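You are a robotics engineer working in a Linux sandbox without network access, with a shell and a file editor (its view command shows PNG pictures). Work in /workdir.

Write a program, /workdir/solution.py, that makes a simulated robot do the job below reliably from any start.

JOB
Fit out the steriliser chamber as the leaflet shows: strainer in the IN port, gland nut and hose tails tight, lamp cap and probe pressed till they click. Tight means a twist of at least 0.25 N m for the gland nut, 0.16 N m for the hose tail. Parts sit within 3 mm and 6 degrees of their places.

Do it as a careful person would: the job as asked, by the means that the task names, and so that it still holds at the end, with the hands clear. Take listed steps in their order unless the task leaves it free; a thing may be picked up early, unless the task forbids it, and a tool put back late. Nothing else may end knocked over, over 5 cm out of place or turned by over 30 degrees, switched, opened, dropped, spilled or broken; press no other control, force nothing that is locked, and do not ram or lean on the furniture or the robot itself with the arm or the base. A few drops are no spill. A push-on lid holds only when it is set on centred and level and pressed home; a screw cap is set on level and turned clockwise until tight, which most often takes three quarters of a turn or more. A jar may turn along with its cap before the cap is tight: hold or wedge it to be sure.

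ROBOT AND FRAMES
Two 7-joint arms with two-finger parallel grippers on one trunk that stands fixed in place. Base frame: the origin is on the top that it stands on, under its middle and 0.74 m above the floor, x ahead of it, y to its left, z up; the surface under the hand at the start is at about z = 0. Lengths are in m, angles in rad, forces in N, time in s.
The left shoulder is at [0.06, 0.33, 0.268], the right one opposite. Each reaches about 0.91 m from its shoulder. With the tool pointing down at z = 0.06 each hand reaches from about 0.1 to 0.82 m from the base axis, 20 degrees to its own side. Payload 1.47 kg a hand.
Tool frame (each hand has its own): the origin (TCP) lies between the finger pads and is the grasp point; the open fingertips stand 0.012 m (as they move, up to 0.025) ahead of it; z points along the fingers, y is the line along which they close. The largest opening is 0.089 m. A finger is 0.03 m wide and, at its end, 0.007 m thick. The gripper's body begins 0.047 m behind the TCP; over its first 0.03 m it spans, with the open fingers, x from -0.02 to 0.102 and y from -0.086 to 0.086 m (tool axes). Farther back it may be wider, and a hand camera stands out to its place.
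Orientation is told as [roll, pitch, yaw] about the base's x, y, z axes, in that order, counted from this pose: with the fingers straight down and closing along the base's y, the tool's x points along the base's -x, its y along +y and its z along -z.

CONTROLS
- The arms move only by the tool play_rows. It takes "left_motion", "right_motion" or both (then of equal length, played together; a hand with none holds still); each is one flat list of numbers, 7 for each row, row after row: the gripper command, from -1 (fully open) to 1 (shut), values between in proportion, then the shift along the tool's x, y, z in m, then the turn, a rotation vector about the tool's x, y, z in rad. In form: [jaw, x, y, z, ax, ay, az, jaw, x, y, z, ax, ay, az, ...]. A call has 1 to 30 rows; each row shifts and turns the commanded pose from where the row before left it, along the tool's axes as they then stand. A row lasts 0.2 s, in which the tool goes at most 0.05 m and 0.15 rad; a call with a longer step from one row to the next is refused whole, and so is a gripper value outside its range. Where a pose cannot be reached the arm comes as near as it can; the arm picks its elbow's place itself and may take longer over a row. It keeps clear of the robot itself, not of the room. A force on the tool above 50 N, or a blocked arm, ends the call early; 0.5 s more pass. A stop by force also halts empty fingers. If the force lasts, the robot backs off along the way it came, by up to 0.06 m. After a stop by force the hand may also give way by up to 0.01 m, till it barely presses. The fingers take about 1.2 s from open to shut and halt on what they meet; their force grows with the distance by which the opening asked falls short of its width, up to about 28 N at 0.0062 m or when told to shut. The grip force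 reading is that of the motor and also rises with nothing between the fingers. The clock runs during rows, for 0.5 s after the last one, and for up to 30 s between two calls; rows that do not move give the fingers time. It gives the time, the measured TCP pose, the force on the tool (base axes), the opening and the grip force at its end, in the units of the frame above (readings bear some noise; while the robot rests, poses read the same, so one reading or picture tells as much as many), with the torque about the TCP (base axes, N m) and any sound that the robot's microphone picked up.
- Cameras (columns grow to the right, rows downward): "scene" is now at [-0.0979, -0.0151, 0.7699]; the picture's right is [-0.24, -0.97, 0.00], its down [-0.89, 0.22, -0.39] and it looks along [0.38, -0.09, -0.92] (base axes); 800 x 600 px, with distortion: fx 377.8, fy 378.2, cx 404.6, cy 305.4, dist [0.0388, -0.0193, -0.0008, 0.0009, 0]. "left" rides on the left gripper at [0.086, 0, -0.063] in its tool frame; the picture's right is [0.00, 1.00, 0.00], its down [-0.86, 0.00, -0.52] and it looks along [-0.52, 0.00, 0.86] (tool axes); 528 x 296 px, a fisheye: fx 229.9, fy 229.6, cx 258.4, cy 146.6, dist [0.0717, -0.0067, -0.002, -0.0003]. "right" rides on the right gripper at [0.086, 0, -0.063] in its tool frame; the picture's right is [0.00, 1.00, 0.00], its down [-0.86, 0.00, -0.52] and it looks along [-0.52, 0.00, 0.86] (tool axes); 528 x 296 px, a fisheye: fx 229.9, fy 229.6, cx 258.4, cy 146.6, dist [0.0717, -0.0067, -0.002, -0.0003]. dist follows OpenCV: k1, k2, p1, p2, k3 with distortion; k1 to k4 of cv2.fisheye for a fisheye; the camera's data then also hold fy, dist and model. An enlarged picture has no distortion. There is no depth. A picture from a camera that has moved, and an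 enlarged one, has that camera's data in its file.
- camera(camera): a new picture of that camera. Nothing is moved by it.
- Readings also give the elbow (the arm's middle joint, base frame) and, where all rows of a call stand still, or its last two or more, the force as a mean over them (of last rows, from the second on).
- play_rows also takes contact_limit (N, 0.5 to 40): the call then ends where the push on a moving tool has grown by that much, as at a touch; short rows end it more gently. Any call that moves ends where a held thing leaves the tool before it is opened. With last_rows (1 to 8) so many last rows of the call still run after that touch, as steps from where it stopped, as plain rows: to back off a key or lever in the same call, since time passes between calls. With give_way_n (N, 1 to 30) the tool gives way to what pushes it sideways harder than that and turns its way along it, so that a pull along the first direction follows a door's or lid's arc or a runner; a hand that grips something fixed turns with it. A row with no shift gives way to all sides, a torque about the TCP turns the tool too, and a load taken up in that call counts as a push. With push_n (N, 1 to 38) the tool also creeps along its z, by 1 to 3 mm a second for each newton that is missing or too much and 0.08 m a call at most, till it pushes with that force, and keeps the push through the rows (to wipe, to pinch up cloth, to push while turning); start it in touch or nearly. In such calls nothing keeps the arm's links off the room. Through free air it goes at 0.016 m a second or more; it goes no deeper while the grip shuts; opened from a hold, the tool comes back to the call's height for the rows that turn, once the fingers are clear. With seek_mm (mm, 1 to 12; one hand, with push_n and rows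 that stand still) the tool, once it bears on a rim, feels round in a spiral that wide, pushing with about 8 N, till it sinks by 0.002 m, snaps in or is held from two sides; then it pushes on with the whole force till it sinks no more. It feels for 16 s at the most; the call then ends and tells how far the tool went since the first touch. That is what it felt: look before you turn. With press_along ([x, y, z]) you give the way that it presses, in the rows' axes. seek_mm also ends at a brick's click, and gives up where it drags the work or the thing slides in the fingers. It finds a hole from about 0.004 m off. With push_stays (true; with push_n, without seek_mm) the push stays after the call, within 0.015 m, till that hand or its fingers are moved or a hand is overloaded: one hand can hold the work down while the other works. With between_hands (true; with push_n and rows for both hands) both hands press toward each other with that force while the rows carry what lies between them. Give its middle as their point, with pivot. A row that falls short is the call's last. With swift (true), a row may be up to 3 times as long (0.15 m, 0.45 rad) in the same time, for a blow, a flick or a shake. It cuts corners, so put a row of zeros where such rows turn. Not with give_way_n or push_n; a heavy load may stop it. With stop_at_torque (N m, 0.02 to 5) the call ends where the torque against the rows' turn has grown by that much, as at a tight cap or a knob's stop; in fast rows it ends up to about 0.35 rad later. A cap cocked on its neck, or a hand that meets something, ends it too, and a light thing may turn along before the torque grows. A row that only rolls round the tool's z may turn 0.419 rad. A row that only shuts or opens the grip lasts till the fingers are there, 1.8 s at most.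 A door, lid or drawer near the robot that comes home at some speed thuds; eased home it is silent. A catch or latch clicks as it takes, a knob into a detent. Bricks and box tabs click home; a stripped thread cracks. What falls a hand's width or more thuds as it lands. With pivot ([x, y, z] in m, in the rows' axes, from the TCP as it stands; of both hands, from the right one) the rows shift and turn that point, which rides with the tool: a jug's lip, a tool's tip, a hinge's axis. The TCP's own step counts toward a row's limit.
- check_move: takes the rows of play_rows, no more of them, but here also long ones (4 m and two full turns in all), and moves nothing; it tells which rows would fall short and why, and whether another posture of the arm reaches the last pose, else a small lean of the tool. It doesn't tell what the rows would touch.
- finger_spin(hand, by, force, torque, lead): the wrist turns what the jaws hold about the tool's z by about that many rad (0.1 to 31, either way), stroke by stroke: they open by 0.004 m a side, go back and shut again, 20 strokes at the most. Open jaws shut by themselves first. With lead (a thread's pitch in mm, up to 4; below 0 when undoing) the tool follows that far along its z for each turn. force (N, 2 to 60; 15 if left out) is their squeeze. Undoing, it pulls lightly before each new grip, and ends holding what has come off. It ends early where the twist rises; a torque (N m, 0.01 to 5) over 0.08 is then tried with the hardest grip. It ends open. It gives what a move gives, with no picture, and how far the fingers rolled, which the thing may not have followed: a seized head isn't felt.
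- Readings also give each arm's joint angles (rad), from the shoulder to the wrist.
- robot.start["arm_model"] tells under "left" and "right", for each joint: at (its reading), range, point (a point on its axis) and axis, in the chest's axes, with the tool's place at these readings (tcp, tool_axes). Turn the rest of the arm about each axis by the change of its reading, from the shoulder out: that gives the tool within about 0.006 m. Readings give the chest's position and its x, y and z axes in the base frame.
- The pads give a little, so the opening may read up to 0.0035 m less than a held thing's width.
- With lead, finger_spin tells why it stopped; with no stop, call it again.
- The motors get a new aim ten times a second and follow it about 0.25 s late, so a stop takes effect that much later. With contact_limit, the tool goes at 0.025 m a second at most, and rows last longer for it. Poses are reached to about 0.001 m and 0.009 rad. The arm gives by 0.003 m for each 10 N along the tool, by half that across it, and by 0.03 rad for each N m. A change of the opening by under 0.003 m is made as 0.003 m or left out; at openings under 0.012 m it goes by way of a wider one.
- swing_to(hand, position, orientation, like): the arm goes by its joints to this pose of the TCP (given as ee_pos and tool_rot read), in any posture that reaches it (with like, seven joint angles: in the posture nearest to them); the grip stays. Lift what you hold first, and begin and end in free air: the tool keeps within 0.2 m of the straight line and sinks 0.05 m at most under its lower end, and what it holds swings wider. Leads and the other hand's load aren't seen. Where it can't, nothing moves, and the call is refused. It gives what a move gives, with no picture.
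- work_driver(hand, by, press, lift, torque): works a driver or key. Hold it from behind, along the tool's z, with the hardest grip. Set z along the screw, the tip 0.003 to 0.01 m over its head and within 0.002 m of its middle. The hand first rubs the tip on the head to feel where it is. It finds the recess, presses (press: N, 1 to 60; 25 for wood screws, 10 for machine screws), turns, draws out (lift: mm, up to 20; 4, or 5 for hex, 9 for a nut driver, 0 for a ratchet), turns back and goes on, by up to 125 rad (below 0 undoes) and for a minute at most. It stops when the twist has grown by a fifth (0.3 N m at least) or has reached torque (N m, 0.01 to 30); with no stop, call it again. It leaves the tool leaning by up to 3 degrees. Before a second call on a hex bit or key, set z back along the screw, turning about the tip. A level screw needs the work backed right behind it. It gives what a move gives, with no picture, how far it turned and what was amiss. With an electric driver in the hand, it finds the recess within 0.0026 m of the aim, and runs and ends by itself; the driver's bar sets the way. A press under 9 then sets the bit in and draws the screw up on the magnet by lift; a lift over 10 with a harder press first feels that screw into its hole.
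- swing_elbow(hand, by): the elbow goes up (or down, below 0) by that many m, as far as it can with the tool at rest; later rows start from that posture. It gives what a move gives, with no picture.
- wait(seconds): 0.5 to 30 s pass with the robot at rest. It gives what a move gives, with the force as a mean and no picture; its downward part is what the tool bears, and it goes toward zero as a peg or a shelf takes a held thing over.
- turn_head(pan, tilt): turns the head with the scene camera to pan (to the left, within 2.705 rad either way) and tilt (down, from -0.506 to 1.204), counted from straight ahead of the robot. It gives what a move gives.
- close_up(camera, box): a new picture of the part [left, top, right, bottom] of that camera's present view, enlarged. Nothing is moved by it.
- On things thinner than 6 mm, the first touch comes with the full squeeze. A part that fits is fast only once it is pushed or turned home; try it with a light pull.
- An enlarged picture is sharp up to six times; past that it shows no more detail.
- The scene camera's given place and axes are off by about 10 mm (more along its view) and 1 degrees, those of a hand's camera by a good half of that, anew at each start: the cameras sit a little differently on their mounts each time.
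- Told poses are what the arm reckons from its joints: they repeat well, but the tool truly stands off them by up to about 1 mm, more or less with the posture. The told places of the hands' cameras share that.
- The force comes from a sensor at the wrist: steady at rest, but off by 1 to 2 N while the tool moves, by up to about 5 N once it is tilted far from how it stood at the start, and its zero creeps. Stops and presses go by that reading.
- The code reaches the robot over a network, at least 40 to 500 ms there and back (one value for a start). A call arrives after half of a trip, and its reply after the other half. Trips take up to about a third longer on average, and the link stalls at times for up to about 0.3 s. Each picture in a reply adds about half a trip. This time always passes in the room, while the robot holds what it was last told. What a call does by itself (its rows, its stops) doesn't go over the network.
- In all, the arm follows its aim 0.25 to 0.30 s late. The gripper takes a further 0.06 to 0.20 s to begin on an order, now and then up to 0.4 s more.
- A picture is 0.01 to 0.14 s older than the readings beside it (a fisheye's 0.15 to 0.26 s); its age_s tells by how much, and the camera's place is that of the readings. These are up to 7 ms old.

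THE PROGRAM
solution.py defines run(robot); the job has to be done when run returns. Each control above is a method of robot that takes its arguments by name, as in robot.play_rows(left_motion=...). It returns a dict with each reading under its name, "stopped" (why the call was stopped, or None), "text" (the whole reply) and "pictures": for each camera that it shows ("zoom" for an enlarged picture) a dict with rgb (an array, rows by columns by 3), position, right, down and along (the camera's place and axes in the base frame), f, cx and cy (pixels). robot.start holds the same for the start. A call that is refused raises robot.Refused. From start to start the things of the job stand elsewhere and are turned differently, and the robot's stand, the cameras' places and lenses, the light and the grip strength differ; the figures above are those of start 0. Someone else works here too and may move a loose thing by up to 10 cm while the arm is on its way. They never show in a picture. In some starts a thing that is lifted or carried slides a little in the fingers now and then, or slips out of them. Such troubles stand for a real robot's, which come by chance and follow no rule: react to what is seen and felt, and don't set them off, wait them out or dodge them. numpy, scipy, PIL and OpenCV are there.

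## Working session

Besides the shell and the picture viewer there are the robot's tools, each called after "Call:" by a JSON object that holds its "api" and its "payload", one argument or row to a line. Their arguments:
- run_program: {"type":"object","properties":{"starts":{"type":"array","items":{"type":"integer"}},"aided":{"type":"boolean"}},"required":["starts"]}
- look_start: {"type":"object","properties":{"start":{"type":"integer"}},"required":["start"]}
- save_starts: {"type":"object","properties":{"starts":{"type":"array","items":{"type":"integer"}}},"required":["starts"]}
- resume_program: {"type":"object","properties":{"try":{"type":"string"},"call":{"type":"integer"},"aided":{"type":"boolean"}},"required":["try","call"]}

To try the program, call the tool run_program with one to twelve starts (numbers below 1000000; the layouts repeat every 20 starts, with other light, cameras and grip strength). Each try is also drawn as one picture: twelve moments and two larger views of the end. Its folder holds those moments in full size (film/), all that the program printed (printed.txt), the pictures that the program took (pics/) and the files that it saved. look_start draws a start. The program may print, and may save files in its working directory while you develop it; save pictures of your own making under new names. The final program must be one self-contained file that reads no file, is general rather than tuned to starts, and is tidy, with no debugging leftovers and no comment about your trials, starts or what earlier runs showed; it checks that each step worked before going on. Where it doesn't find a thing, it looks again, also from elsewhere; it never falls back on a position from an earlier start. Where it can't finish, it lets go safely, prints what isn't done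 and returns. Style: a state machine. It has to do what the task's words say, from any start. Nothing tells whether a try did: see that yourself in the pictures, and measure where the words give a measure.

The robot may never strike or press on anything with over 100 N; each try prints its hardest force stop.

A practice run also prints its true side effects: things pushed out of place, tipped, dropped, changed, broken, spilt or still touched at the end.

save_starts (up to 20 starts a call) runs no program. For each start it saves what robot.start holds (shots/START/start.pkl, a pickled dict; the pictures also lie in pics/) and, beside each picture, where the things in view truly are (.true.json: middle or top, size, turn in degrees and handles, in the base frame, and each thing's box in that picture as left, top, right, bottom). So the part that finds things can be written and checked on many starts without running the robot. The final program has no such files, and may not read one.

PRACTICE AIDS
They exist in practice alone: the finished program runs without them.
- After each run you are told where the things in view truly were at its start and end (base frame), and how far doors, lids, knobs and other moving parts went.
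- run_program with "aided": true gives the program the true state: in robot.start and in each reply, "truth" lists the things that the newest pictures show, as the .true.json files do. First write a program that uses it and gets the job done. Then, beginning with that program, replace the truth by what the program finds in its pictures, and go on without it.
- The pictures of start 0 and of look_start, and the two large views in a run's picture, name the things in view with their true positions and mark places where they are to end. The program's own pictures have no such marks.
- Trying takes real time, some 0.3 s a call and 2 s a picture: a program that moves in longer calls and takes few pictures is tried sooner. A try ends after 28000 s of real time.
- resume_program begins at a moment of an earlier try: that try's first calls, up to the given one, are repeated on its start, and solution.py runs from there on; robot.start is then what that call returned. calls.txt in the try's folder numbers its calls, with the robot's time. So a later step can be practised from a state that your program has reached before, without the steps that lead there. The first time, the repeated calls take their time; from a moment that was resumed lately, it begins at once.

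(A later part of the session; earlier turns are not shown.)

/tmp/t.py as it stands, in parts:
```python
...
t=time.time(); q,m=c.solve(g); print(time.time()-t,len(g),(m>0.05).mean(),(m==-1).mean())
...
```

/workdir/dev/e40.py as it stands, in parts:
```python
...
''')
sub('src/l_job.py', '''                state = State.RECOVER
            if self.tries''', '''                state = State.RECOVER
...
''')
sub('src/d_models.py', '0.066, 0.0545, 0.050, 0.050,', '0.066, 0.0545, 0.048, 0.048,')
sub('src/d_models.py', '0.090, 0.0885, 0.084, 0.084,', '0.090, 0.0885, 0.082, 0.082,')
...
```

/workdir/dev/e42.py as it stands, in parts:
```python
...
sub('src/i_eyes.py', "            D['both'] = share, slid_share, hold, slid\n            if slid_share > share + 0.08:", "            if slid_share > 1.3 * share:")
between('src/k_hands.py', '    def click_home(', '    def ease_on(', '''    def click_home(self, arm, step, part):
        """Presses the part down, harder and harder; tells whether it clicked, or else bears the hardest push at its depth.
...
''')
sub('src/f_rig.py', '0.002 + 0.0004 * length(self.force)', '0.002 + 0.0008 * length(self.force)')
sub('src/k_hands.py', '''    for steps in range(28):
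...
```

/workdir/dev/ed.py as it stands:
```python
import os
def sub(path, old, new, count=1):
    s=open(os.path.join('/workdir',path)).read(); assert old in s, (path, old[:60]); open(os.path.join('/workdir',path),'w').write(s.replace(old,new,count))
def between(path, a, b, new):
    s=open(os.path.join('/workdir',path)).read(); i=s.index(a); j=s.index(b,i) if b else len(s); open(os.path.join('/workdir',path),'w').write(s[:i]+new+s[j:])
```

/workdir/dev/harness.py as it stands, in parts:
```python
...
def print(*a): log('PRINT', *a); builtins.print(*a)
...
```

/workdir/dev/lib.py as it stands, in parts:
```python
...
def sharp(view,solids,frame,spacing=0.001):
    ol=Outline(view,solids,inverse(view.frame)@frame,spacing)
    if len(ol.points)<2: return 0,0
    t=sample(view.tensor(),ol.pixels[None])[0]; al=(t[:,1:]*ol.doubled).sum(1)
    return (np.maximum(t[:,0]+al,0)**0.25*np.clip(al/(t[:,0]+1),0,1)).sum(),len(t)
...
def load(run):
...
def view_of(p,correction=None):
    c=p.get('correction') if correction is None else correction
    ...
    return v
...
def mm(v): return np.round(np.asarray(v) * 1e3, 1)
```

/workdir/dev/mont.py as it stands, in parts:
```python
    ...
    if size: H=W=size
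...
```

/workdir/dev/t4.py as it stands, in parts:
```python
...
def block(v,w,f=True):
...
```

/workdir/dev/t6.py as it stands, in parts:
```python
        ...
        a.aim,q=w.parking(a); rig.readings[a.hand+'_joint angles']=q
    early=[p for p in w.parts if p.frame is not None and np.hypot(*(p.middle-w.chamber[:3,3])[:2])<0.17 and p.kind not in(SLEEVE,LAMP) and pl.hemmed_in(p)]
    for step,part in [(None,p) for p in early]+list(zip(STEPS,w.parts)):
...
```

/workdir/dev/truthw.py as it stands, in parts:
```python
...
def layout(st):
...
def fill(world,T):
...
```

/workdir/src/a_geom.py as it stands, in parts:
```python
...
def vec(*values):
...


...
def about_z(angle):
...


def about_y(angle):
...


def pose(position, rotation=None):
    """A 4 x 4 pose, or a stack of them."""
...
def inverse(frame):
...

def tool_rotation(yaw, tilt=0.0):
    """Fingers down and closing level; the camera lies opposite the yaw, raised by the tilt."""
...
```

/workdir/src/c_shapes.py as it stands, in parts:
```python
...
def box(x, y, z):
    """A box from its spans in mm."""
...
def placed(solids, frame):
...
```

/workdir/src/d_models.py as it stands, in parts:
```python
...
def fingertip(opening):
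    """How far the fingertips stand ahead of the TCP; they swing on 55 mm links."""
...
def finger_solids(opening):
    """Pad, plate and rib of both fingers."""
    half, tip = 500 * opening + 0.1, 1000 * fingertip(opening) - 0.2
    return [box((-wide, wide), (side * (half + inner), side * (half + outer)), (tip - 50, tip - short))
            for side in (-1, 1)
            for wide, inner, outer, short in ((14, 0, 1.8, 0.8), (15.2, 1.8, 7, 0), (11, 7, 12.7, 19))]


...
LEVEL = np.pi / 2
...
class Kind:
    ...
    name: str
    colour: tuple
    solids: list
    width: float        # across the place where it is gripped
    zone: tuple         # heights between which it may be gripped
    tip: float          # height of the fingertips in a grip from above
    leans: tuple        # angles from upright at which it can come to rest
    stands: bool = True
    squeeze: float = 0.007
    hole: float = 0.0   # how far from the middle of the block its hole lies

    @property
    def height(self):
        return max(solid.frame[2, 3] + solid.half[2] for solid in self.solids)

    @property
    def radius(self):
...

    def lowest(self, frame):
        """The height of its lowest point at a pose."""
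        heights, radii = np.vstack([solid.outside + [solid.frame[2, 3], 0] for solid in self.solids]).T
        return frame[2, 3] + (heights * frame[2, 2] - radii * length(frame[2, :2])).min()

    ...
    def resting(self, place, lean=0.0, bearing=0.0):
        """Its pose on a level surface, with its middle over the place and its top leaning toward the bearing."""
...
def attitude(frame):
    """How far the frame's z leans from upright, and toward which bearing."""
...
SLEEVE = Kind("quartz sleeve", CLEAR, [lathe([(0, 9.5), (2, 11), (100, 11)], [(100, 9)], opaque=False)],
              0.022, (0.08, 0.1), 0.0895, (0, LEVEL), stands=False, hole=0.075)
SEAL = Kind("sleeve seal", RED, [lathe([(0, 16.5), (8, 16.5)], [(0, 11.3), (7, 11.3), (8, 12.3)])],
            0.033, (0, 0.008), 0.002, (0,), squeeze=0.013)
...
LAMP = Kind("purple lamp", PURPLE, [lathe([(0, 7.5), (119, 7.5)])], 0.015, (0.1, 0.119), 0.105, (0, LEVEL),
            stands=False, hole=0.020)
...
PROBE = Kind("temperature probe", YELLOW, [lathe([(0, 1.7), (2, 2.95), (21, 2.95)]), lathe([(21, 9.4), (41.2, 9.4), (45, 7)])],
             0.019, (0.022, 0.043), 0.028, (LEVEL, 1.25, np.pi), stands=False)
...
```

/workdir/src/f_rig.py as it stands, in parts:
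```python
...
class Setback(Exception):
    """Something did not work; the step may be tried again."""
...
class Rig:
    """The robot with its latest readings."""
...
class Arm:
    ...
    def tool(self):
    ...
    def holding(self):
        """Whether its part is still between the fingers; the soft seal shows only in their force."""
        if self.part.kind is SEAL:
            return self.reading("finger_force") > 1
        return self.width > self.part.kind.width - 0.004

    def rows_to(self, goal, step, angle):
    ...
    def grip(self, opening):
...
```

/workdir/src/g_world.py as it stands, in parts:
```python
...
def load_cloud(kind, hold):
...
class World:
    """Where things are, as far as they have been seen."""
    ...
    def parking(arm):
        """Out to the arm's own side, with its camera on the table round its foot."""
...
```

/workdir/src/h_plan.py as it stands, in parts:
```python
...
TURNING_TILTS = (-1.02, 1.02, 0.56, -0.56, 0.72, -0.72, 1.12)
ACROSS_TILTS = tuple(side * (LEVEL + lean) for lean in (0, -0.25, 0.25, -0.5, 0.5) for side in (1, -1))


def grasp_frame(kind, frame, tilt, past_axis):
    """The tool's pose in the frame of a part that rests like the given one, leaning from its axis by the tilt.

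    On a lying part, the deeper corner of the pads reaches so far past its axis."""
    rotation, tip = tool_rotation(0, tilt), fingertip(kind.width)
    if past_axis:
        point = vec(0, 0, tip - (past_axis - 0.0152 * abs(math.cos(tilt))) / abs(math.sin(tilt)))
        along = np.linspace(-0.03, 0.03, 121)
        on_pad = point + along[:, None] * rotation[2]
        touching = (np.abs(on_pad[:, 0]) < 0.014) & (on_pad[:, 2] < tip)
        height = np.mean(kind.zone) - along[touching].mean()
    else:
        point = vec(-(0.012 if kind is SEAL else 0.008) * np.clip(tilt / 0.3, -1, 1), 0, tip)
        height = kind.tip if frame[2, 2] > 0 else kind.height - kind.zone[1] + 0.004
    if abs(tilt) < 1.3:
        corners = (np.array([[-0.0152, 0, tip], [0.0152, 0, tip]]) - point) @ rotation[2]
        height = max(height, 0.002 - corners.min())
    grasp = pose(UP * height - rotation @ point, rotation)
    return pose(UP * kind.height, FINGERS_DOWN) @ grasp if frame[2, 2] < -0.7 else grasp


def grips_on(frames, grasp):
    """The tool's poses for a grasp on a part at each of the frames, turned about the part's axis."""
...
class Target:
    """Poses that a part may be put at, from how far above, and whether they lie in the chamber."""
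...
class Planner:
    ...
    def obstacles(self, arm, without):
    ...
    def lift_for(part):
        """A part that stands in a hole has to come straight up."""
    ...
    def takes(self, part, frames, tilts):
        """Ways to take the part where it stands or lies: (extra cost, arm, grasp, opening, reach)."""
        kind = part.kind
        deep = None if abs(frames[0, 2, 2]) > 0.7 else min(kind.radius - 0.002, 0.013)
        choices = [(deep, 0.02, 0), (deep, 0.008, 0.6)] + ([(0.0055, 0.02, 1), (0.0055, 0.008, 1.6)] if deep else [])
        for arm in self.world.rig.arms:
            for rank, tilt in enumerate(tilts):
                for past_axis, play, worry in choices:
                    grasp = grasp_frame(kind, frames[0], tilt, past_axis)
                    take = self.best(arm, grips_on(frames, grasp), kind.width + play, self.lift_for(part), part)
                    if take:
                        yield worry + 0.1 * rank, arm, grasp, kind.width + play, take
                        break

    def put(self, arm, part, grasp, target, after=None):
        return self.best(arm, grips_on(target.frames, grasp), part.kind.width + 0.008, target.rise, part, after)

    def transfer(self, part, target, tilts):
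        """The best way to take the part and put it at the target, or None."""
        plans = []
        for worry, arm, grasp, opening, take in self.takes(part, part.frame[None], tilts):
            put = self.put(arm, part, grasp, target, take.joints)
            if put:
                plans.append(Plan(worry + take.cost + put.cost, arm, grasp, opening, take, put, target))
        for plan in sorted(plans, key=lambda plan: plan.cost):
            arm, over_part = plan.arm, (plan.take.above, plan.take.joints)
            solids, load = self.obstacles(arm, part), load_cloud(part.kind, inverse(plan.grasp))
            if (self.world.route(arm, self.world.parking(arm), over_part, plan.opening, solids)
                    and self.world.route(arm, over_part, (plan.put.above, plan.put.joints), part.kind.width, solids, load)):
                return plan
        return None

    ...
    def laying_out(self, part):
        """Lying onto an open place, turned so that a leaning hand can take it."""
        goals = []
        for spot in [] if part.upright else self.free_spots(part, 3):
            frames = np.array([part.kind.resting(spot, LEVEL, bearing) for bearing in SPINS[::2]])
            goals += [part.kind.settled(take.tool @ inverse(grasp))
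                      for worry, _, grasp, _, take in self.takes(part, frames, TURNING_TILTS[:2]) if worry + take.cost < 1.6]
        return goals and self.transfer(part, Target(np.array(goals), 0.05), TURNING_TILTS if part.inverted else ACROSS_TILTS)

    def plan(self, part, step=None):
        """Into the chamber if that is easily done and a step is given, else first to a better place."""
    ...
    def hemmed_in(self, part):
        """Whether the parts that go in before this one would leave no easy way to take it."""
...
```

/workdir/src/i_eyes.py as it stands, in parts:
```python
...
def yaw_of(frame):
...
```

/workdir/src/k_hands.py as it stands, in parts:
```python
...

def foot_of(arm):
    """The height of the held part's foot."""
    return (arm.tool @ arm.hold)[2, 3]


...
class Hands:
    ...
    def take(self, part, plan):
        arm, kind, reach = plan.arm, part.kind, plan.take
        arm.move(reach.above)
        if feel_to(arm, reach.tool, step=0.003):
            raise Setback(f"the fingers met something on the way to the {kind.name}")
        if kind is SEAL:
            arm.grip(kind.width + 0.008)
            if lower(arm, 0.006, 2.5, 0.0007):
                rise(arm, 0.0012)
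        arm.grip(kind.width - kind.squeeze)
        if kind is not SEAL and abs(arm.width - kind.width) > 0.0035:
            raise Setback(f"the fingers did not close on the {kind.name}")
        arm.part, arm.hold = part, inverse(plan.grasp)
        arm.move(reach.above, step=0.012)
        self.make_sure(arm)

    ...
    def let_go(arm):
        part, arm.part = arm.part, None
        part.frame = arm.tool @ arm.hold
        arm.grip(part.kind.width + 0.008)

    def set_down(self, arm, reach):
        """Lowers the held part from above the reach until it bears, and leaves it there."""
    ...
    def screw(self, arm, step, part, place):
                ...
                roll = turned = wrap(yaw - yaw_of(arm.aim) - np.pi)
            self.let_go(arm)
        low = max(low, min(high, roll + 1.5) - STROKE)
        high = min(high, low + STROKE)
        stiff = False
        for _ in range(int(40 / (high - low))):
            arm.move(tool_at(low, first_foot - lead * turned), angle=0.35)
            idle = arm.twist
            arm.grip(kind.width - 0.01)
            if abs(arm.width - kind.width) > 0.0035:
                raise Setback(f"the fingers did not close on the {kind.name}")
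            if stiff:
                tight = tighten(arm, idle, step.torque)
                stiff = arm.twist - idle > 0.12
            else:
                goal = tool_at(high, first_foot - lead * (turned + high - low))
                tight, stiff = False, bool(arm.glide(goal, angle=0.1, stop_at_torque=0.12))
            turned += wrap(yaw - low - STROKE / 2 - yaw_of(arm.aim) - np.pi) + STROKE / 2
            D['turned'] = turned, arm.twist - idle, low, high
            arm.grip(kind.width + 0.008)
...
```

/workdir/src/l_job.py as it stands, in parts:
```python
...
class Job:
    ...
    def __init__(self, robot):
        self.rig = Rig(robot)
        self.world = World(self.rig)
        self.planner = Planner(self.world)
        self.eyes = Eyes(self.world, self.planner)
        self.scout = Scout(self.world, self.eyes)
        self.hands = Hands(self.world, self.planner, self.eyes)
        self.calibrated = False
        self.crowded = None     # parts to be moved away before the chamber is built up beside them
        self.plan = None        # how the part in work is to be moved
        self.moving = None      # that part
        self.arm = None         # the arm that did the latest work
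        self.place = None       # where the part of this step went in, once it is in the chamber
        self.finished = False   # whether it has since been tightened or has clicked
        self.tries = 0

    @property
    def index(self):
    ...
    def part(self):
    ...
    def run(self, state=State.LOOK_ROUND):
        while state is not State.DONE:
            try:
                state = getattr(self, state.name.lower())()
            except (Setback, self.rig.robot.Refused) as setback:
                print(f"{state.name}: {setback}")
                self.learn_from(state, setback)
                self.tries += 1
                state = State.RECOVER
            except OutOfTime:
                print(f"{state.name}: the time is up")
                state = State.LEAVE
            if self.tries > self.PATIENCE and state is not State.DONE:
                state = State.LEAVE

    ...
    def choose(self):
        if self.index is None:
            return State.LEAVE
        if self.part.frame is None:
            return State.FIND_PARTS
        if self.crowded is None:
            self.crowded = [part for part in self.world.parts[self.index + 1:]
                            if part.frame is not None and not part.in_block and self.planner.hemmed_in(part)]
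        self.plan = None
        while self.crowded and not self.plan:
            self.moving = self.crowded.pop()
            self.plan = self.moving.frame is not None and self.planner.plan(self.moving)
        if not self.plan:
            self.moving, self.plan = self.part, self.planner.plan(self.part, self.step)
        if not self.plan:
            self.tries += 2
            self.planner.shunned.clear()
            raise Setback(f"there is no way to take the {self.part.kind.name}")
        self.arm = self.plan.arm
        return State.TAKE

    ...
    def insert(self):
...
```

View /workdir/dev/m.png

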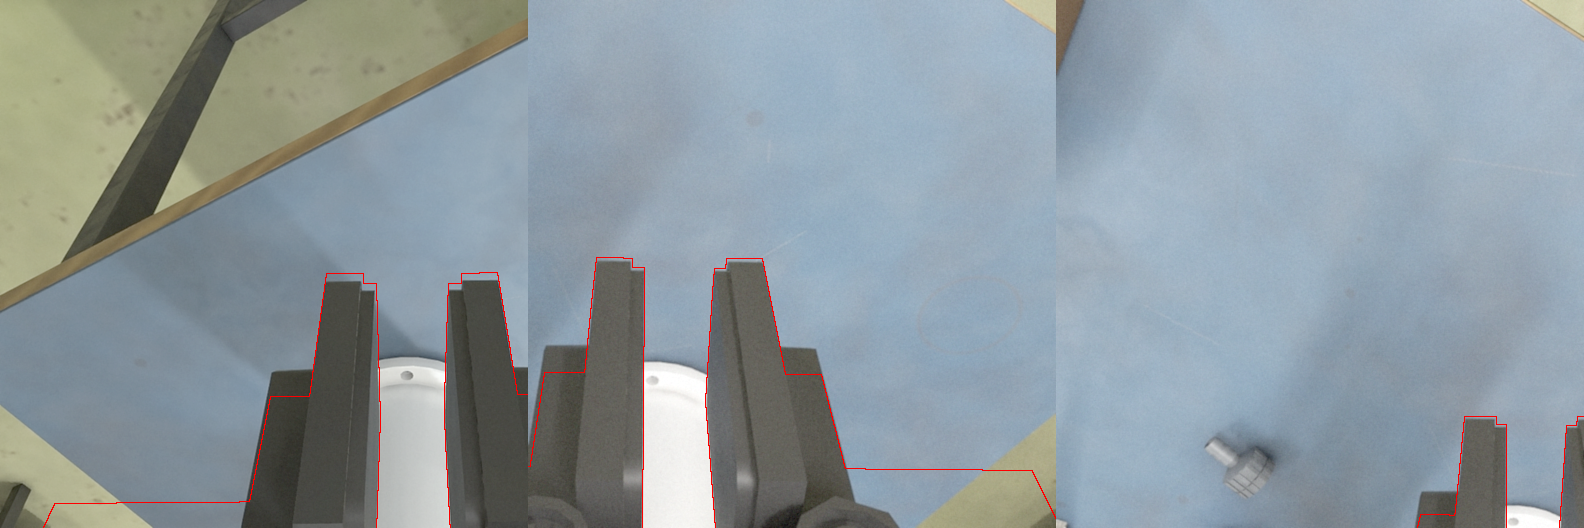

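```bash
cd /workdir/dev; cat > s16.py <<'EOF'
from lib import *
P=[p for r in ('028_start0','028_start1','028_start3') for p in pickle.load(open(f'MI_{r}.pkl','rb')) if 'inspect' in p['tag']][::2]
with open('/workdir/runs/028_start2/pics.pkl','rb') as f:
    for i in range(24):
        p=pickle.load(f)
        if p['cam']!='scene' and i>5: p['rgb']=cv2.imdecode(p.pop('jpg'),1); P.append(p)
for wide in (9,11,13,15):
  for outer in (12.2,12.7,13.2,13.7):
    best=[]
    for short in np.arange(8,22,0.5):
        tot=n=0
        for p in P:
            v=p.setdefault('v',None) or view_of(p); p['v']=v; w=p['state'][p['cam']+'_grip_width']
            half,tip=500*w+0.1,1000*fingertip(w)-0.2
            v.blockers=placed([s for i,s in enumerate(finger_solids(w)) if i%3<2],v.tool)
            a,b=sharp(v,[box((-wide,wide),(s*(half+7),s*(half+outer)),(tip-28,tip-short)) for s in(-1,1)],v.tool); tot+=a;n+=b
        best.append((round(tot/max(n,1),3),short))
    print(wide,outer,max(best))
EOF
python3 s16.py
```

```text
9 12.2 (np.float64(0.417), np.float64(12.5))
9 12.7 (np.float64(0.461), np.float64(12.5))
9 13.2 (np.float64(0.713), np.float64(12.5))
9 13.7 (np.float64(1.512), np.float64(13.0))
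11 12.2 (np.float64(0.431), np.float64(14.0))
11 12.7 (np.float64(0.849), np.float64(14.0))
11 13.2 (np.float64(1.237), np.float64(14.0))
11 13.7 (np.float64(0.51), np.float64(14.0))
13 12.2 (np.float64(0.932), np.float64(16.5))
13 12.7 (np.float64(0.891), np.float64(16.5))
13 13.2 (np.float64(0.638), np.float64(16.5))
13 13.7 (np.float64(0.497), np.float64(16.5))
15 12.2 (np.float64(0.976), np.float64(9.0))
15 12.7 (np.float64(1.002), np.float64(8.0))
15 13.2 (np.float64(0.965), np.float64(8.0))
15 13.7 (np.float64(0.964), np.float64(8.0))
```

```bash
cd /workdir/dev; sed -i 's/for wide in (9,11,13,15):/for wide,outer in ((8,14),(8.5,13.85),(9,13.7),(9,13.9),(9.5,13.55),(10,13.4),(10,13.2),(10.5,13.2),(11,13),(12,12.75)):/; s/  for outer in (12.2,12.7,13.2,13.7):/  if 1:/; s/np.arange(8,22,0.5)/np.arange(11,17,0.25)/' s16.py; python3 s16.py
```

```text
8 14 (np.float64(1.605), np.float64(11.75))
8.5 13.85 (np.float64(1.561), np.float64(12.0))
9 13.7 (np.float64(1.514), np.float64(12.25))
9 13.9 (np.float64(1.068), np.float64(12.25))
9.5 13.55 (np.float64(1.483), np.float64(12.75))
10 13.4 (np.float64(1.432), np.float64(13.25))
10 13.2 (np.float64(1.4), np.float64(13.25))
10.5 13.2 (np.float64(1.455), np.float64(13.75))
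11 13 (np.float64(1.39), np.float64(14.25))
12 12.75 (np.float64(1.224), np.float64(15.0))
```

```bash
cd /workdir; python3 - <<'EOF'
import sys; sys.path.insert(0, '/workdir/dev')
from ed import *
sub('src/d_models.py', "(11, 7, 12.7, 19)", "(8, 7, 14, 11.7)")
sub('src/l_job.py', "except (Setback, self.rig.robot.Refused) as setback:\n                print(f\"{state.name}", "except (Setback, self.rig.robot.Refused, ValueError) as setback:\n                print(f\"{state.name}")
sub('dev/t6.py', "if p.frame is not None and np.hypot(*(p.middle-w.chamber[:3,3])[:2])<0.17 and p.kind not in(SLEEVE,LAMP) and", "if p.frame is not None and p.kind not in(SLEEVE,LAMP) and")
EOF
cd dev; (OMP_NUM_THREADS=1 OPENBLAS_NUM_THREADS=1 python3 t6.py "range(0,10)" > o1.txt 2>&1 &) ; OMP_NUM_THREADS=1 OPENBLAS_NUM_THREADS=1 python3 t6.py "range(10,20)" > o2.txt 2>&1; sleep 20; cat o1.txt o2.txt
```

```text
0 slee:l-0.2/1.7 |seal:r0.0/1.2 |nut:r-0.5/1.2 r0.0/1.8 |lamp:l0.0/1.1 |cap:r0.0/2.0 |stra:l-0.5/1.3 r0.0/2.1 |tail:r1.0/2.5 r0.0/2.0 |tail:l1.3/2.2 l1.0/2.1 r0.0/1.6 |prob:l-1.6/1.2 r-1.0/2.3  74
1 EARLY tail:l1.6/4.3 |slee:l0.0/1.6 |seal:l0.0/1.3 |nut:r0.0/1.1 |lamp:l0.0/1.0 |cap:r0.0/1.2 |stra:r0.0/2.1 |tail:l1.0/1.7 l0.0/2.1 |tail:r-1.8/1.5 r1.0/1.9 r0.0/1.3 |prob:r-1.0/2.4  54
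2 slee:l-0.2/1.8 |seal:l0.0/2.6 |nut:l0.0/1.5 |lamp:l-0.2/1.3 |cap:l0.2/2.6 r0.0/1.1 |stra:r0.0/2.1 |tail:r-0.6/3.1 r0.0/2.3 |tail:r1.0/1.8 r0.0/1.3 |prob:l-1.8/2.2 r-1.0/2.2  53
3 slee:l0.0/1.6 |seal:r0.0/1.3 |nut:l0.0/1.4 |lamp:l0.0/1.1 |cap:r0.0/1.5 |stra:r0.0/2.1 |tail:r1.0/2.2 r0.0/1.6 |tail:r1.0/1.9 r0.0/1.0 |prob:l1.0/1.9  24
4 EARLY tail:r1.3/3.7 |slee:l0.0/1.7 |seal:l0.0/1.4 |nut:r-0.5/1.1 r0.0/1.7 |lamp:l0.0/1.2 |cap:r-0.5/1.6 r0.0/1.8 |stra:r0.0/2.1 |tail:r1.0/2.0 r0.0/1.7 |tail:r1.0/2.1 r0.0/1.6 |prob:r-0.7/1.9  49
5 slee:l-0.3/2.2 |seal:r0.0/1.0 |nut:r0.0/1.5 |lamp:r0.0/1.2 |cap:r0.0/2.1 |stra:r0.0/1.9 |tail:r1.0/3.4 r0.0/1.9 |tail:r1.0/2.4 r0.0/1.9 |prob:l1.0/2.4  31
6 slee:l0.0/1.6 |seal:r-0.5/1.3 r0.0/1.5 |nut:r-0.5/1.3 r0.0/1.8 |lamp:l0.0/1.1 |cap:r-0.6/2.4 r0.0/1.8 |stra:l0.0/2.4 |tail:l1.0/1.9 l0.0/2.1 |tail:r1.0/2.3 r0.0/1.0 |prob:r-1.0/2.1  29
7 slee:l-0.3/2.3 |seal:r-0.5/2.3 r0.0/1.6 |nut:r0.0/1.1 |lamp:l-0.3/1.5 |cap:r-0.6/2.1 r0.0/1.8 |stra:l0.0/1.9 |tail:r-1.8/1.8 r1.0/1.6 r0.0/1.6 |tail:l1.8/2.1 r1.0/1.9 r0.0/1.0 |prob:l1.0/1.8  35
8 slee:l0.0/1.7 |seal:r-0.5/2.5 r0.0/1.6 |nut:r-0.5/2.0 r0.0/1.6 |lamp:l0.0/1.2 |cap:r0.0/1.0 |stra:l0.0/2.3 |tail:r1.0/1.6 r0.0/1.7 |tail:r1.0/1.5 r0.0/1.1 |prob:r-1.0/2.0  31
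9 slee:r0.0/1.7 |seal:r0.0/1.1 |nut:r0.0/1.0 |lamp:r0.0/1.2 |cap:r0.0/1.1 |stra:r0.0/2.0 |tail:r1.0/2.6 r0.0/1.6 |tail:r-2.1/1.9 r1.6/1.1 r1.1/3.5 r0.0/1.0 |prob:l1.3/2.8 l1.0/1.9  44
10 EARLY seal:r0.3/3.2 |slee:l0.0/1.4 |seal:r0.0/1.3 |nut:r-0.5/1.8 l0.0/1.4 |lamp:l0.0/1.1 |cap:r-0.5/1.2 r0.0/2.0 |stra:l0.0/1.8 |tail:l1.0/2.8 l0.0/1.9 |tail:l1.0/1.7 l0.0/1.3 |prob:r1.6/1.5 l-1.0/1.9  57
11 slee:l-0.3/2.0 |seal:r-0.6/3.3 r0.0/1.7 |nut:r0.3/2.5 r0.0/1.1 |lamp:r0.0/1.3 |cap:r0.0/1.0 |stra:l0.0/2.1 |tail:l1.3/2.4 l1.0/1.8 l0.0/1.9 |tail:l1.8/3.1 r1.0/1.8 r0.0/1.1 |prob:r-1.0/2.1  65
12 slee:l0.0/1.7 |seal:r-0.5/1.7 r0.0/1.7 |nut:r0.0/1.0 |lamp:l0.0/1.2 |cap:r0.0/2.2 |stra:r0.0/2.1 |tail:r1.0/1.5 r0.0/1.7 |tail:r-0.6/3.4 r0.0/1.6 |prob:l1.0/2.1  41
13 slee:r0.0/1.9 |seal:r0.0/1.3 |nut:r0.0/1.9 |lamp:r0.0/1.3 |cap:r0.0/1.8 |stra:r0.0/2.5 |tail:r1.3/1.2 r1.3/1.2 r1.1/3.5 l0.0/1.8 |tail:r1.6/1.5 r1.0/1.7 r0.0/1.0 |prob:l1.0/2.0  58
14 slee:l-0.2/1.7 |seal:r-0.5/1.6 r0.0/1.7 |nut:l0.0/1.3 |lamp:l0.0/1.1 |cap:r0.0/1.2 |stra:l-0.6/1.4 l0.0/2.5 |tail:r1.6/1.9 r1.0/2.0 l0.0/2.3 |tail:r1.6/3.2 r1.0/1.8 r0.0/1.0 |prob:r-1.6/1.4 r-1.0/2.0  64
15 slee:l0.0/1.6 |seal:r0.0/2.5 |nut:r-0.5/1.7 r0.0/1.8 |lamp:l0.0/1.1 |cap:r0.0/1.4 |stra:l0.0/1.9 |tail:r1.6/2.9 r1.0/2.5 r0.0/1.7 |tail:r1.0/1.8 r0.0/1.1 |prob:l-1.6/1.4 l-1.0/2.1  42
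16 slee:l-0.2/1.6 |seal:l0.0/1.8 |nut:r-0.5/1.9 l0.0/1.7 |lamp:l-0.3/1.3 |cap:r0.0/1.3 |stra:l0.0/1.8 |tail:l1.0/2.3 l0.0/1.8 |tail:l1.0/3.0 r0.0/1.4 |prob:r1.1/2.5  26
17 slee:l0.0/1.7 |seal:r0.0/1.0 |nut:r0.0/1.5 |lamp:r0.0/1.2 |cap:r-0.6/2.4 r0.0/1.6 |stra:l0.0/2.0 |tail:r-2.1/2.4 r1.0/1.6 r0.0/1.5 |tail:r1.0/1.8 r0.0/1.4 |prob:l1.0/1.7  40
18 slee:l-0.2/1.6 |seal:r0.0/1.4 |nut:r0.0/1.1 |lamp:l-0.2/1.2 |cap:l0.0/1.5 |stra:l0.0/2.8 |tail:l1.0/2.0 r0.0/1.7 |tail:l-0.6/2.3 r0.0/1.1 |prob:l-0.6/2.8  14
19 EARLY prob:FAIL|slee:r0.0/1.8 |seal:r0.0/1.1 |nut:r0.0/1.9 |lamp:r0.0/1.2 |cap:r0.0/1.3 |stra:r0.0/2.2 |tail:l-0.6/1.8 r0.0/1.7 |tail:l1.0/2.9 r0.0/0.9 |prob:FAIL 33
```

```bash
cd /workdir/dev; cat > s17.py <<'EOF'
from lib import *
CH=pickle.load(open('CH.pkl','rb'))
class FakeRobot: pass
def setup(st):
    s=pickle.load(open(f'../shots/{st}/start.pkl','rb'))
    r=FakeRobot(); r.start=s; rig=Rig(r); w=World(rig); fill(w,layout(st)); w.chamber=pose([*CH[st],0]); pl=Planner(w)
    for a in rig.arms:
        a.aim,q=w.parking(a); rig.readings[a.hand+'_joint angles']=q
    return w,pl
if __name__=='__main__':
    w,pl=setup(19)
    print(mm(w.chamber[:2,3]),mm(w.leaflet[:2,3]),mm(w.block[:2,3]),np.degrees(yaw_of(w.block)))
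    for p in w.parts: print(p.kind.name,mm(p.middle),np.degrees(attitude(p.frame)).round())
    p=w.parts[-1]
    for tilts in (TURNING_TILTS,ACROSS_TILTS):
        print([(round(x,1),a.hand,round(math.atan2(g[2,0],-g[2,2]),2),round(o,3),round(t.cost,1)) for x,a,g,o,t in pl.takes(p,p.frame[None],tilts)])
EOF
python3 s17.py; ls ../shots/19/pics; python3 -c "
import cv2; im=cv2.imread('/workdir/shots/19/pics/000_scene.png'); cv2.imwrite('/workdir/dev/m.png',im)"
```

```text
000_left.json
000_left.png
000_left.true.json
000_right.json
000_right.png
000_right.true.json
000_scene.json
000_scene.png
000_scene.true.jsonTraceback (most recent call last):
  File "/workdir/dev/s17.py", line 12, in <module>
    print(mm(w.chamber[:2,3]),mm(w.leaflet[:2,3]),mm(w.block[:2,3]),np.degrees(yaw_of(w.block)))
                                 ~~~~~~~~~^^^^^^
TypeError: 'NoneType' object is not subscriptable
```

View /workdir/dev/m.png

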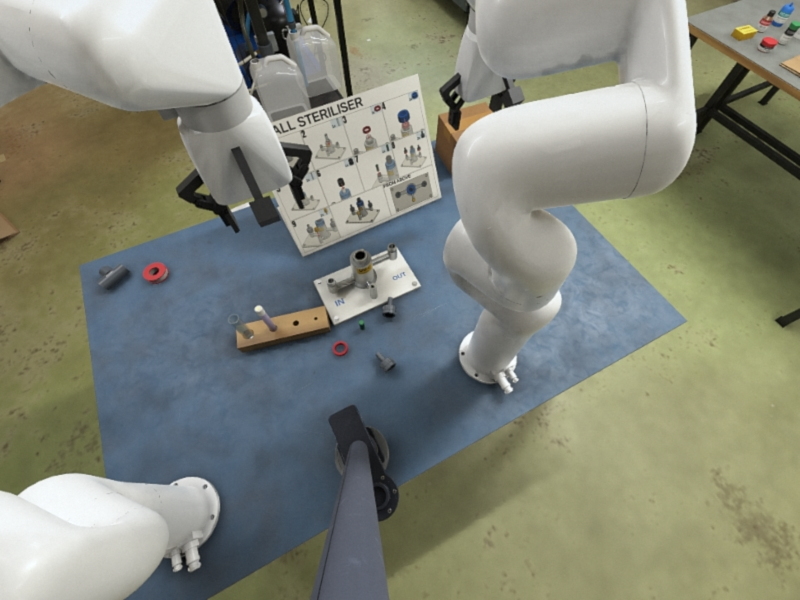

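```bash
cd /workdir/dev; sed -i 's/mm(w.leaflet\[:2,3\]),mm(w.block\[:2,3\]),np.degrees(yaw_of(w.block))/w.leaflet is None, w.block is None/' s17.py; python3 s17.py; cat truthw.py
```

```text
[ 370. -170.] True False
quartz sleeve [343. 123.  56.] [0. 0.]
sleeve seal [227. -46.   4.] [0. 0.]
gland nut [ 186. -535.   11.] [0. 0.]
purple lamp [331.  69.  65.] [0. 0.]
lamp cap [ 317.  -477.    15.5] [0. 0.]
inlet strainer [ 252. -111.   16.] [0. 0.]
hose tail [ 151. -119.   16.] [90. 14.]
hose tail [ 266. -190.   16.] [ 90. 150.]
temperature probe [ 438.  -182.     9.4] [  90. -166.]
[]
[]
import json as _json
KINDS={k.name:k for k in (SLEEVE,SEAL,NUT,LAMP,CAP,STRAINER,TAIL,PROBE)}
def truth_frame(t):
    k=KINDS[t['name']]; c=vec(*t['centre']); yaw=math.radians(t['yaw']); tilt=math.radians(t['tilt'])
    if k is PROBE:
        axis=vec(-math.cos(yaw)*math.sin(tilt),-math.sin(yaw)*math.sin(tilt),abs(math.cos(tilt)))
    else: axis=vec(math.cos(yaw)*math.sin(tilt),math.sin(yaw)*math.sin(tilt),math.cos(tilt))
    if t['tilt']>80 and t['tilt']<100 and c[2]<0.03: return k.resting([c[0],c[1],0],LEVEL,math.atan2(axis[1],axis[0]))
    if t['tilt']<3 and abs(c[2]-k.height/2)<0.002: return pose(c*[1,1,0])
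    return pose(c-axis*k.height/2,about_z(math.atan2(axis[1],axis[0]))@about_y(math.acos(axis[2]))@about_z(np.pi))
def layout(st):
    T={}
    for c in('scene','left','right'):
        d=_json.load(open(f'/workdir/shots/{st}/pics/000_{c}.true.json'))
        for t in d if isinstance(d,list) else d.get('things',d): T[(t['name'],*t['centre'][:2])]=t
    return list(T.values())
def fill(world,T):
    free=list(world.parts)
    for t in T:
        n=t['name']; c=t['centre']; yaw=math.radians(t['yaw'])
        if n in KINDS:
            p=[p for p in free if p.kind.name==n][0]; free.remove(p); p.frame=truth_frame(t)
        elif n=='leaflet': world.scenery+=placed(LEAFLET,standing([c[0],c[1],yaw+np.pi/2]))
        elif n=='lamp block': world.block=standing([c[0],c[1],yaw])
        elif n=='parts box': world.scenery+=placed([box((-75, 75), (-65, 65), (0, 115))],standing([c[0],c[1],yaw]))
        else: world.scenery+=[lathe([(0,35),(28,35)],at=(c[0]*1e3,c[1]*1e3))]
```

```bash
cd /workdir/dev; python3 - <<'EOF'
from lib import *
import json
for c in ('scene','left','right'):
    d=json.load(open(f'/workdir/shots/19/pics/000_{c}.true.json'))
    for t in d if isinstance(d,list) else d.get('things',d):
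        if t['name'] in('temperature probe','leaflet'): print(c,t)
ims=[cv2.imread(f'/workdir/shots/19/pics/000_{c}.png') for c in('left','right')]
cv2.imwrite('m.png',cv2.resize(np.hstack(ims),None,fx=1.4,fy=1.4,interpolation=cv2.INTER_CUBIC))
EOF
```

```text
scene {'name': 'temperature probe', 'centre': [0.438, -0.182, 0.009], 'size': [0.019, 0.019, 0.045], 'yaw': 14.0, 'tilt': 90, 'foot_top_z': [-0.002, 0.021]}
scene {'name': 'leaflet', 'centre': [0.607, -0.265, 0.133], 'size': [0.42, 0.193, 0.265], 'yaw': -88.0, 'tilt': 0, 'foot_top_z': [0.0, 0.265], 'box': [270, 73, 442, 257]}
left {'name': 'temperature probe', 'centre': [0.438, -0.182, 0.009], 'size': [0.019, 0.019, 0.045], 'yaw': 14.0, 'tilt': 90, 'foot_top_z': [-0.002, 0.021], 'box': [177, 125, 199, 136]}
left {'name': 'leaflet', 'centre': [0.607, -0.265, 0.133], 'size': [0.42, 0.193, 0.265], 'yaw': -88.0, 'tilt': 0, 'foot_top_z': [0.0, 0.265], 'box': [52, 152, 253, 303]}
right {'name': 'temperature probe', 'centre': [0.438, -0.182, 0.009], 'size': [0.019, 0.019, 0.045], 'yaw': 14.0, 'tilt': 90, 'foot_top_z': [-0.002, 0.021], 'box': [404, 74, 428, 90]}
right {'name': 'leaflet', 'centre': [0.607, -0.265, 0.133], 'size': [0.42, 0.193, 0.265], 'yaw': -88.0, 'tilt': 0, 'foot_top_z': [0.0, 0.265], 'box': [255, 108, 512, 307]}
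```

View /workdir/dev/m.png

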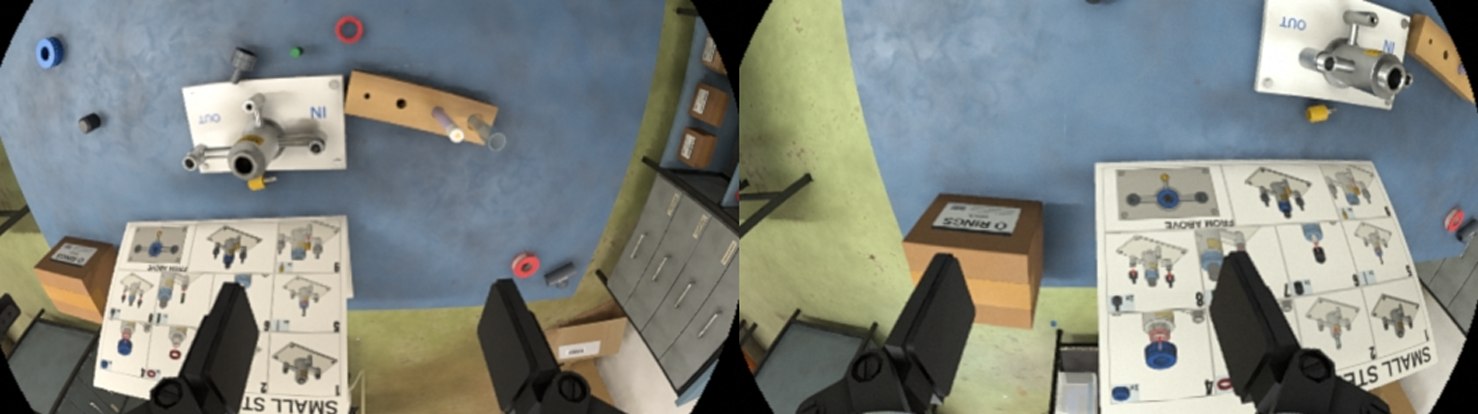

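```bash
cd /workdir/dev; cat > s18.py <<'EOF'
from s17 import *
w,pl=setup(19)
p=w.parts[-1]
for b in (-76,-90,-104):
    p.frame=PROBE.resting(vec(.438,-.182,0),LEVEL,math.radians(b))
    for tilts in (TURNING_TILTS,ACROSS_TILTS):
        print(b,[(round(x,1),a.hand,round(math.atan2(g[2,0],-g[2,2]),2),round(o,3),round(t.cost,1)) for x,a,g,o,t in pl.takes(p,p.frame[None],tilts)])
EOF
python3 s18.py; cat ../src/c_shapes.py | sed -n 1,150p | grep -n "^def \|^class \|    def "; sed -n 1,83p ../src/a_geom.py | grep -n -A6 "def tool_rotation"
```

```text
-76 []
-76 []
-90 []
-90 []
-104 []
-104 []
6:class Box:
11:    def at(self, frame):
14:    def local(self, points):
17:    def distance(self, points):
21:    def blocks(self, points, ways, first, last):
26:    def edges(self, eye, spacing):
37:    def skin(self, spacing):
44:class Round:
52:    def half(self):
55:    def at(self, frame):
58:    def local(self, points):
62:    def distance(self, points):
67:    def blocks(self, points, ways, first, last):
76:    def edges(self, eye, spacing):
95:    def skin(self, spacing):
103:def box(x, y, z):
109:def lathe(outside, bore=(), at=(0, 0), opaque=True):
116:def rod(start, end, radius):
123:def frame_along(axis):
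131:def placed(solids, frame):
135:def hidden(points, eye, solids):
77:def tool_rotation(yaw, tilt=0.0):
78-    """Fingers down and closing level; the camera lies opposite the yaw, raised by the tilt."""
79-    return about_z(yaw) @ about_y(tilt) @ FINGERS_DOWN
80-
81-
82-def grid(*axes):
83-    return np.stack(np.meshgrid(*axes, indexing="ij"), -1).reshape(-1, len(axes))
```

```bash
cd /workdir; cat > dev/e43.py <<'EOF'
import sys; sys.path.insert(0, '/workdir/dev')
from ed import *
sub('src/d_models.py', '''    def lowest(self, frame):''', '''    def span(self, grasp):
        """Its width between the pads, with the tool at this pose in its frame."""
        return self.height if abs(grasp[2, 1]) > 0.7 else self.width

    def lowest(self, frame):''')
sub('src/h_plan.py', '''for side in (1, -1))

''', '''for side in (1, -1))
ENDWISE = (np.pi, -np.pi)       # in place of a tilt: a lying part is gripped by its two ends

''')
sub('src/h_plan.py', '''    rotation, tip = tool_rotation(0, tilt), fingertip(kind.width)
''', '''    if tilt in ENDWISE:
        return pose([fingertip(kind.height) - past_axis, 0, kind.height / 2], about_y(-LEVEL) @ about_z(tilt / 2))
    rotation, tip = tool_rotation(0, tilt), fingertip(kind.width)
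''')
sub('src/h_plan.py', '''                    take = self.best(arm, grips_on(frames, grasp), kind.width + play, self.lift_for(part), part)
                    if take:
                        yield worry + 0.1 * rank, arm, grasp, kind.width + play, take
''', '''                    opening = kind.span(grasp) + play
                    take = self.best(arm, grips_on(frames, grasp), opening, self.lift_for(part), part)
                    if take:
                        yield worry + 0.1 * rank, arm, grasp, opening, take
''')
sub('src/h_plan.py', "grips_on(target.frames, grasp), part.kind.width + 0.008,", "grips_on(target.frames, grasp), part.kind.span(grasp) + 0.008,")
sub('src/h_plan.py', '''            solids, load = self.obstacles(arm, part), load_cloud(part.kind, inverse(plan.grasp))
''', '''            solids, load = self.obstacles(arm, part), load_cloud(part.kind, inverse(plan.grasp))
            span = part.kind.span(plan.grasp)
''')
sub('src/h_plan.py', "(plan.put.above, plan.put.joints), part.kind.width, solids", "(plan.put.above, plan.put.joints), span, solids")
sub('src/h_plan.py', '''        return goals and self.transfer(part, Target(np.array(goals), 0.05), TURNING_TILTS if part.inverted else ACROSS_TILTS)
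''', '''        tilts = TURNING_TILTS if part.inverted else ACROSS_TILTS + ENDWISE * (part.kind.height < 0.06)
        return goals and self.transfer(part, Target(np.array(goals), 0.05), tilts)
''')
sub('src/f_rig.py', '''        return self.width > self.part.kind.width - 0.004
''', '''        return self.width > self.part.kind.span(inverse(self.hold)) - 0.004
''')
sub('src/k_hands.py', '''        arm.grip(kind.width - kind.squeeze)
        if kind is not SEAL and abs(arm.width - kind.width) > 0.0035:
            raise Setback(f"the fingers did not close on the {kind.name}")
''', '''        close_on(arm, kind, kind.span(plan.grasp))
''')
sub('src/k_hands.py', '''            arm.grip(kind.width - 0.01)
            if abs(arm.width - kind.width) > 0.0035:
                raise Setback(f"the fingers did not close on the {kind.name}")
''', '''            close_on(arm, kind, kind.width)
''')
sub('src/k_hands.py', '''def foot_of(arm):''', '''def close_on(arm, kind, span):
    arm.grip(span - kind.squeeze)
    if kind is not SEAL and abs(arm.width - span) > 0.0035:
        raise Setback(f"the fingers did not close on the {kind.name}")


def foot_of(arm):''')
sub('src/k_hands.py', "        arm.grip(part.kind.width + 0.008)\n\n    def set_down", "        arm.grip(part.kind.span(inverse(arm.hold)) + 0.008)\n\n    def set_down")
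sub('src/d_models.py', "squeeze: float = 0.007", "squeeze: float = 0.009")
between('src/l_job.py', "        self.plan = None\n        while self.crowded", "        if not self.plan:\n            self.moving, self.plan", '''        self.plan = None
        while self.crowded and not self.plan:
            self.moving = self.crowded[-1]
            if self.moving.frame is not None and not self.moving.moves and self.tries < 6:
                self.plan = self.planner.plan(self.moving)
            if not self.plan:
                self.crowded.pop()
''')
EOF
python3 dev/e43.py; cd dev; cat > s18.py <<'EOF'
from s17 import *
w,pl=setup(19)
p=w.parts[-1]
for b in (-76,-90,-104):
    p.frame=PROBE.resting(vec(.438,-.182,0),LEVEL,math.radians(b))
    print(b,[(round(x,1),a.hand,round(o,3),round(t.cost,1),t.tool[:3,:3].round(1).tolist(),mm(t.tool[:3,3])) for x,a,g,o,t in pl.takes(p,p.frame[None],ENDWISE)],pl.hemmed_in(p))
    q=pl.plan(p); print(q and (q.cost,mm(q.put.tool[:3,3])))
EOF
python3 s18.py
```

```text
-76 [] TrueTraceback (most recent call last):
  File "/workdir/dev/s18.py", line 7, in <module>
    q=pl.plan(p); print(q and (q.cost,mm(q.put.tool[:3,3])))
  File "SRC", line 1310, in plan
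  File "SRC", line 1308, in <lambda>
  File "SRC", line 1302, in laying_out
TypeError: can't multiply sequence by non-int of type 'numpy.bool'
```

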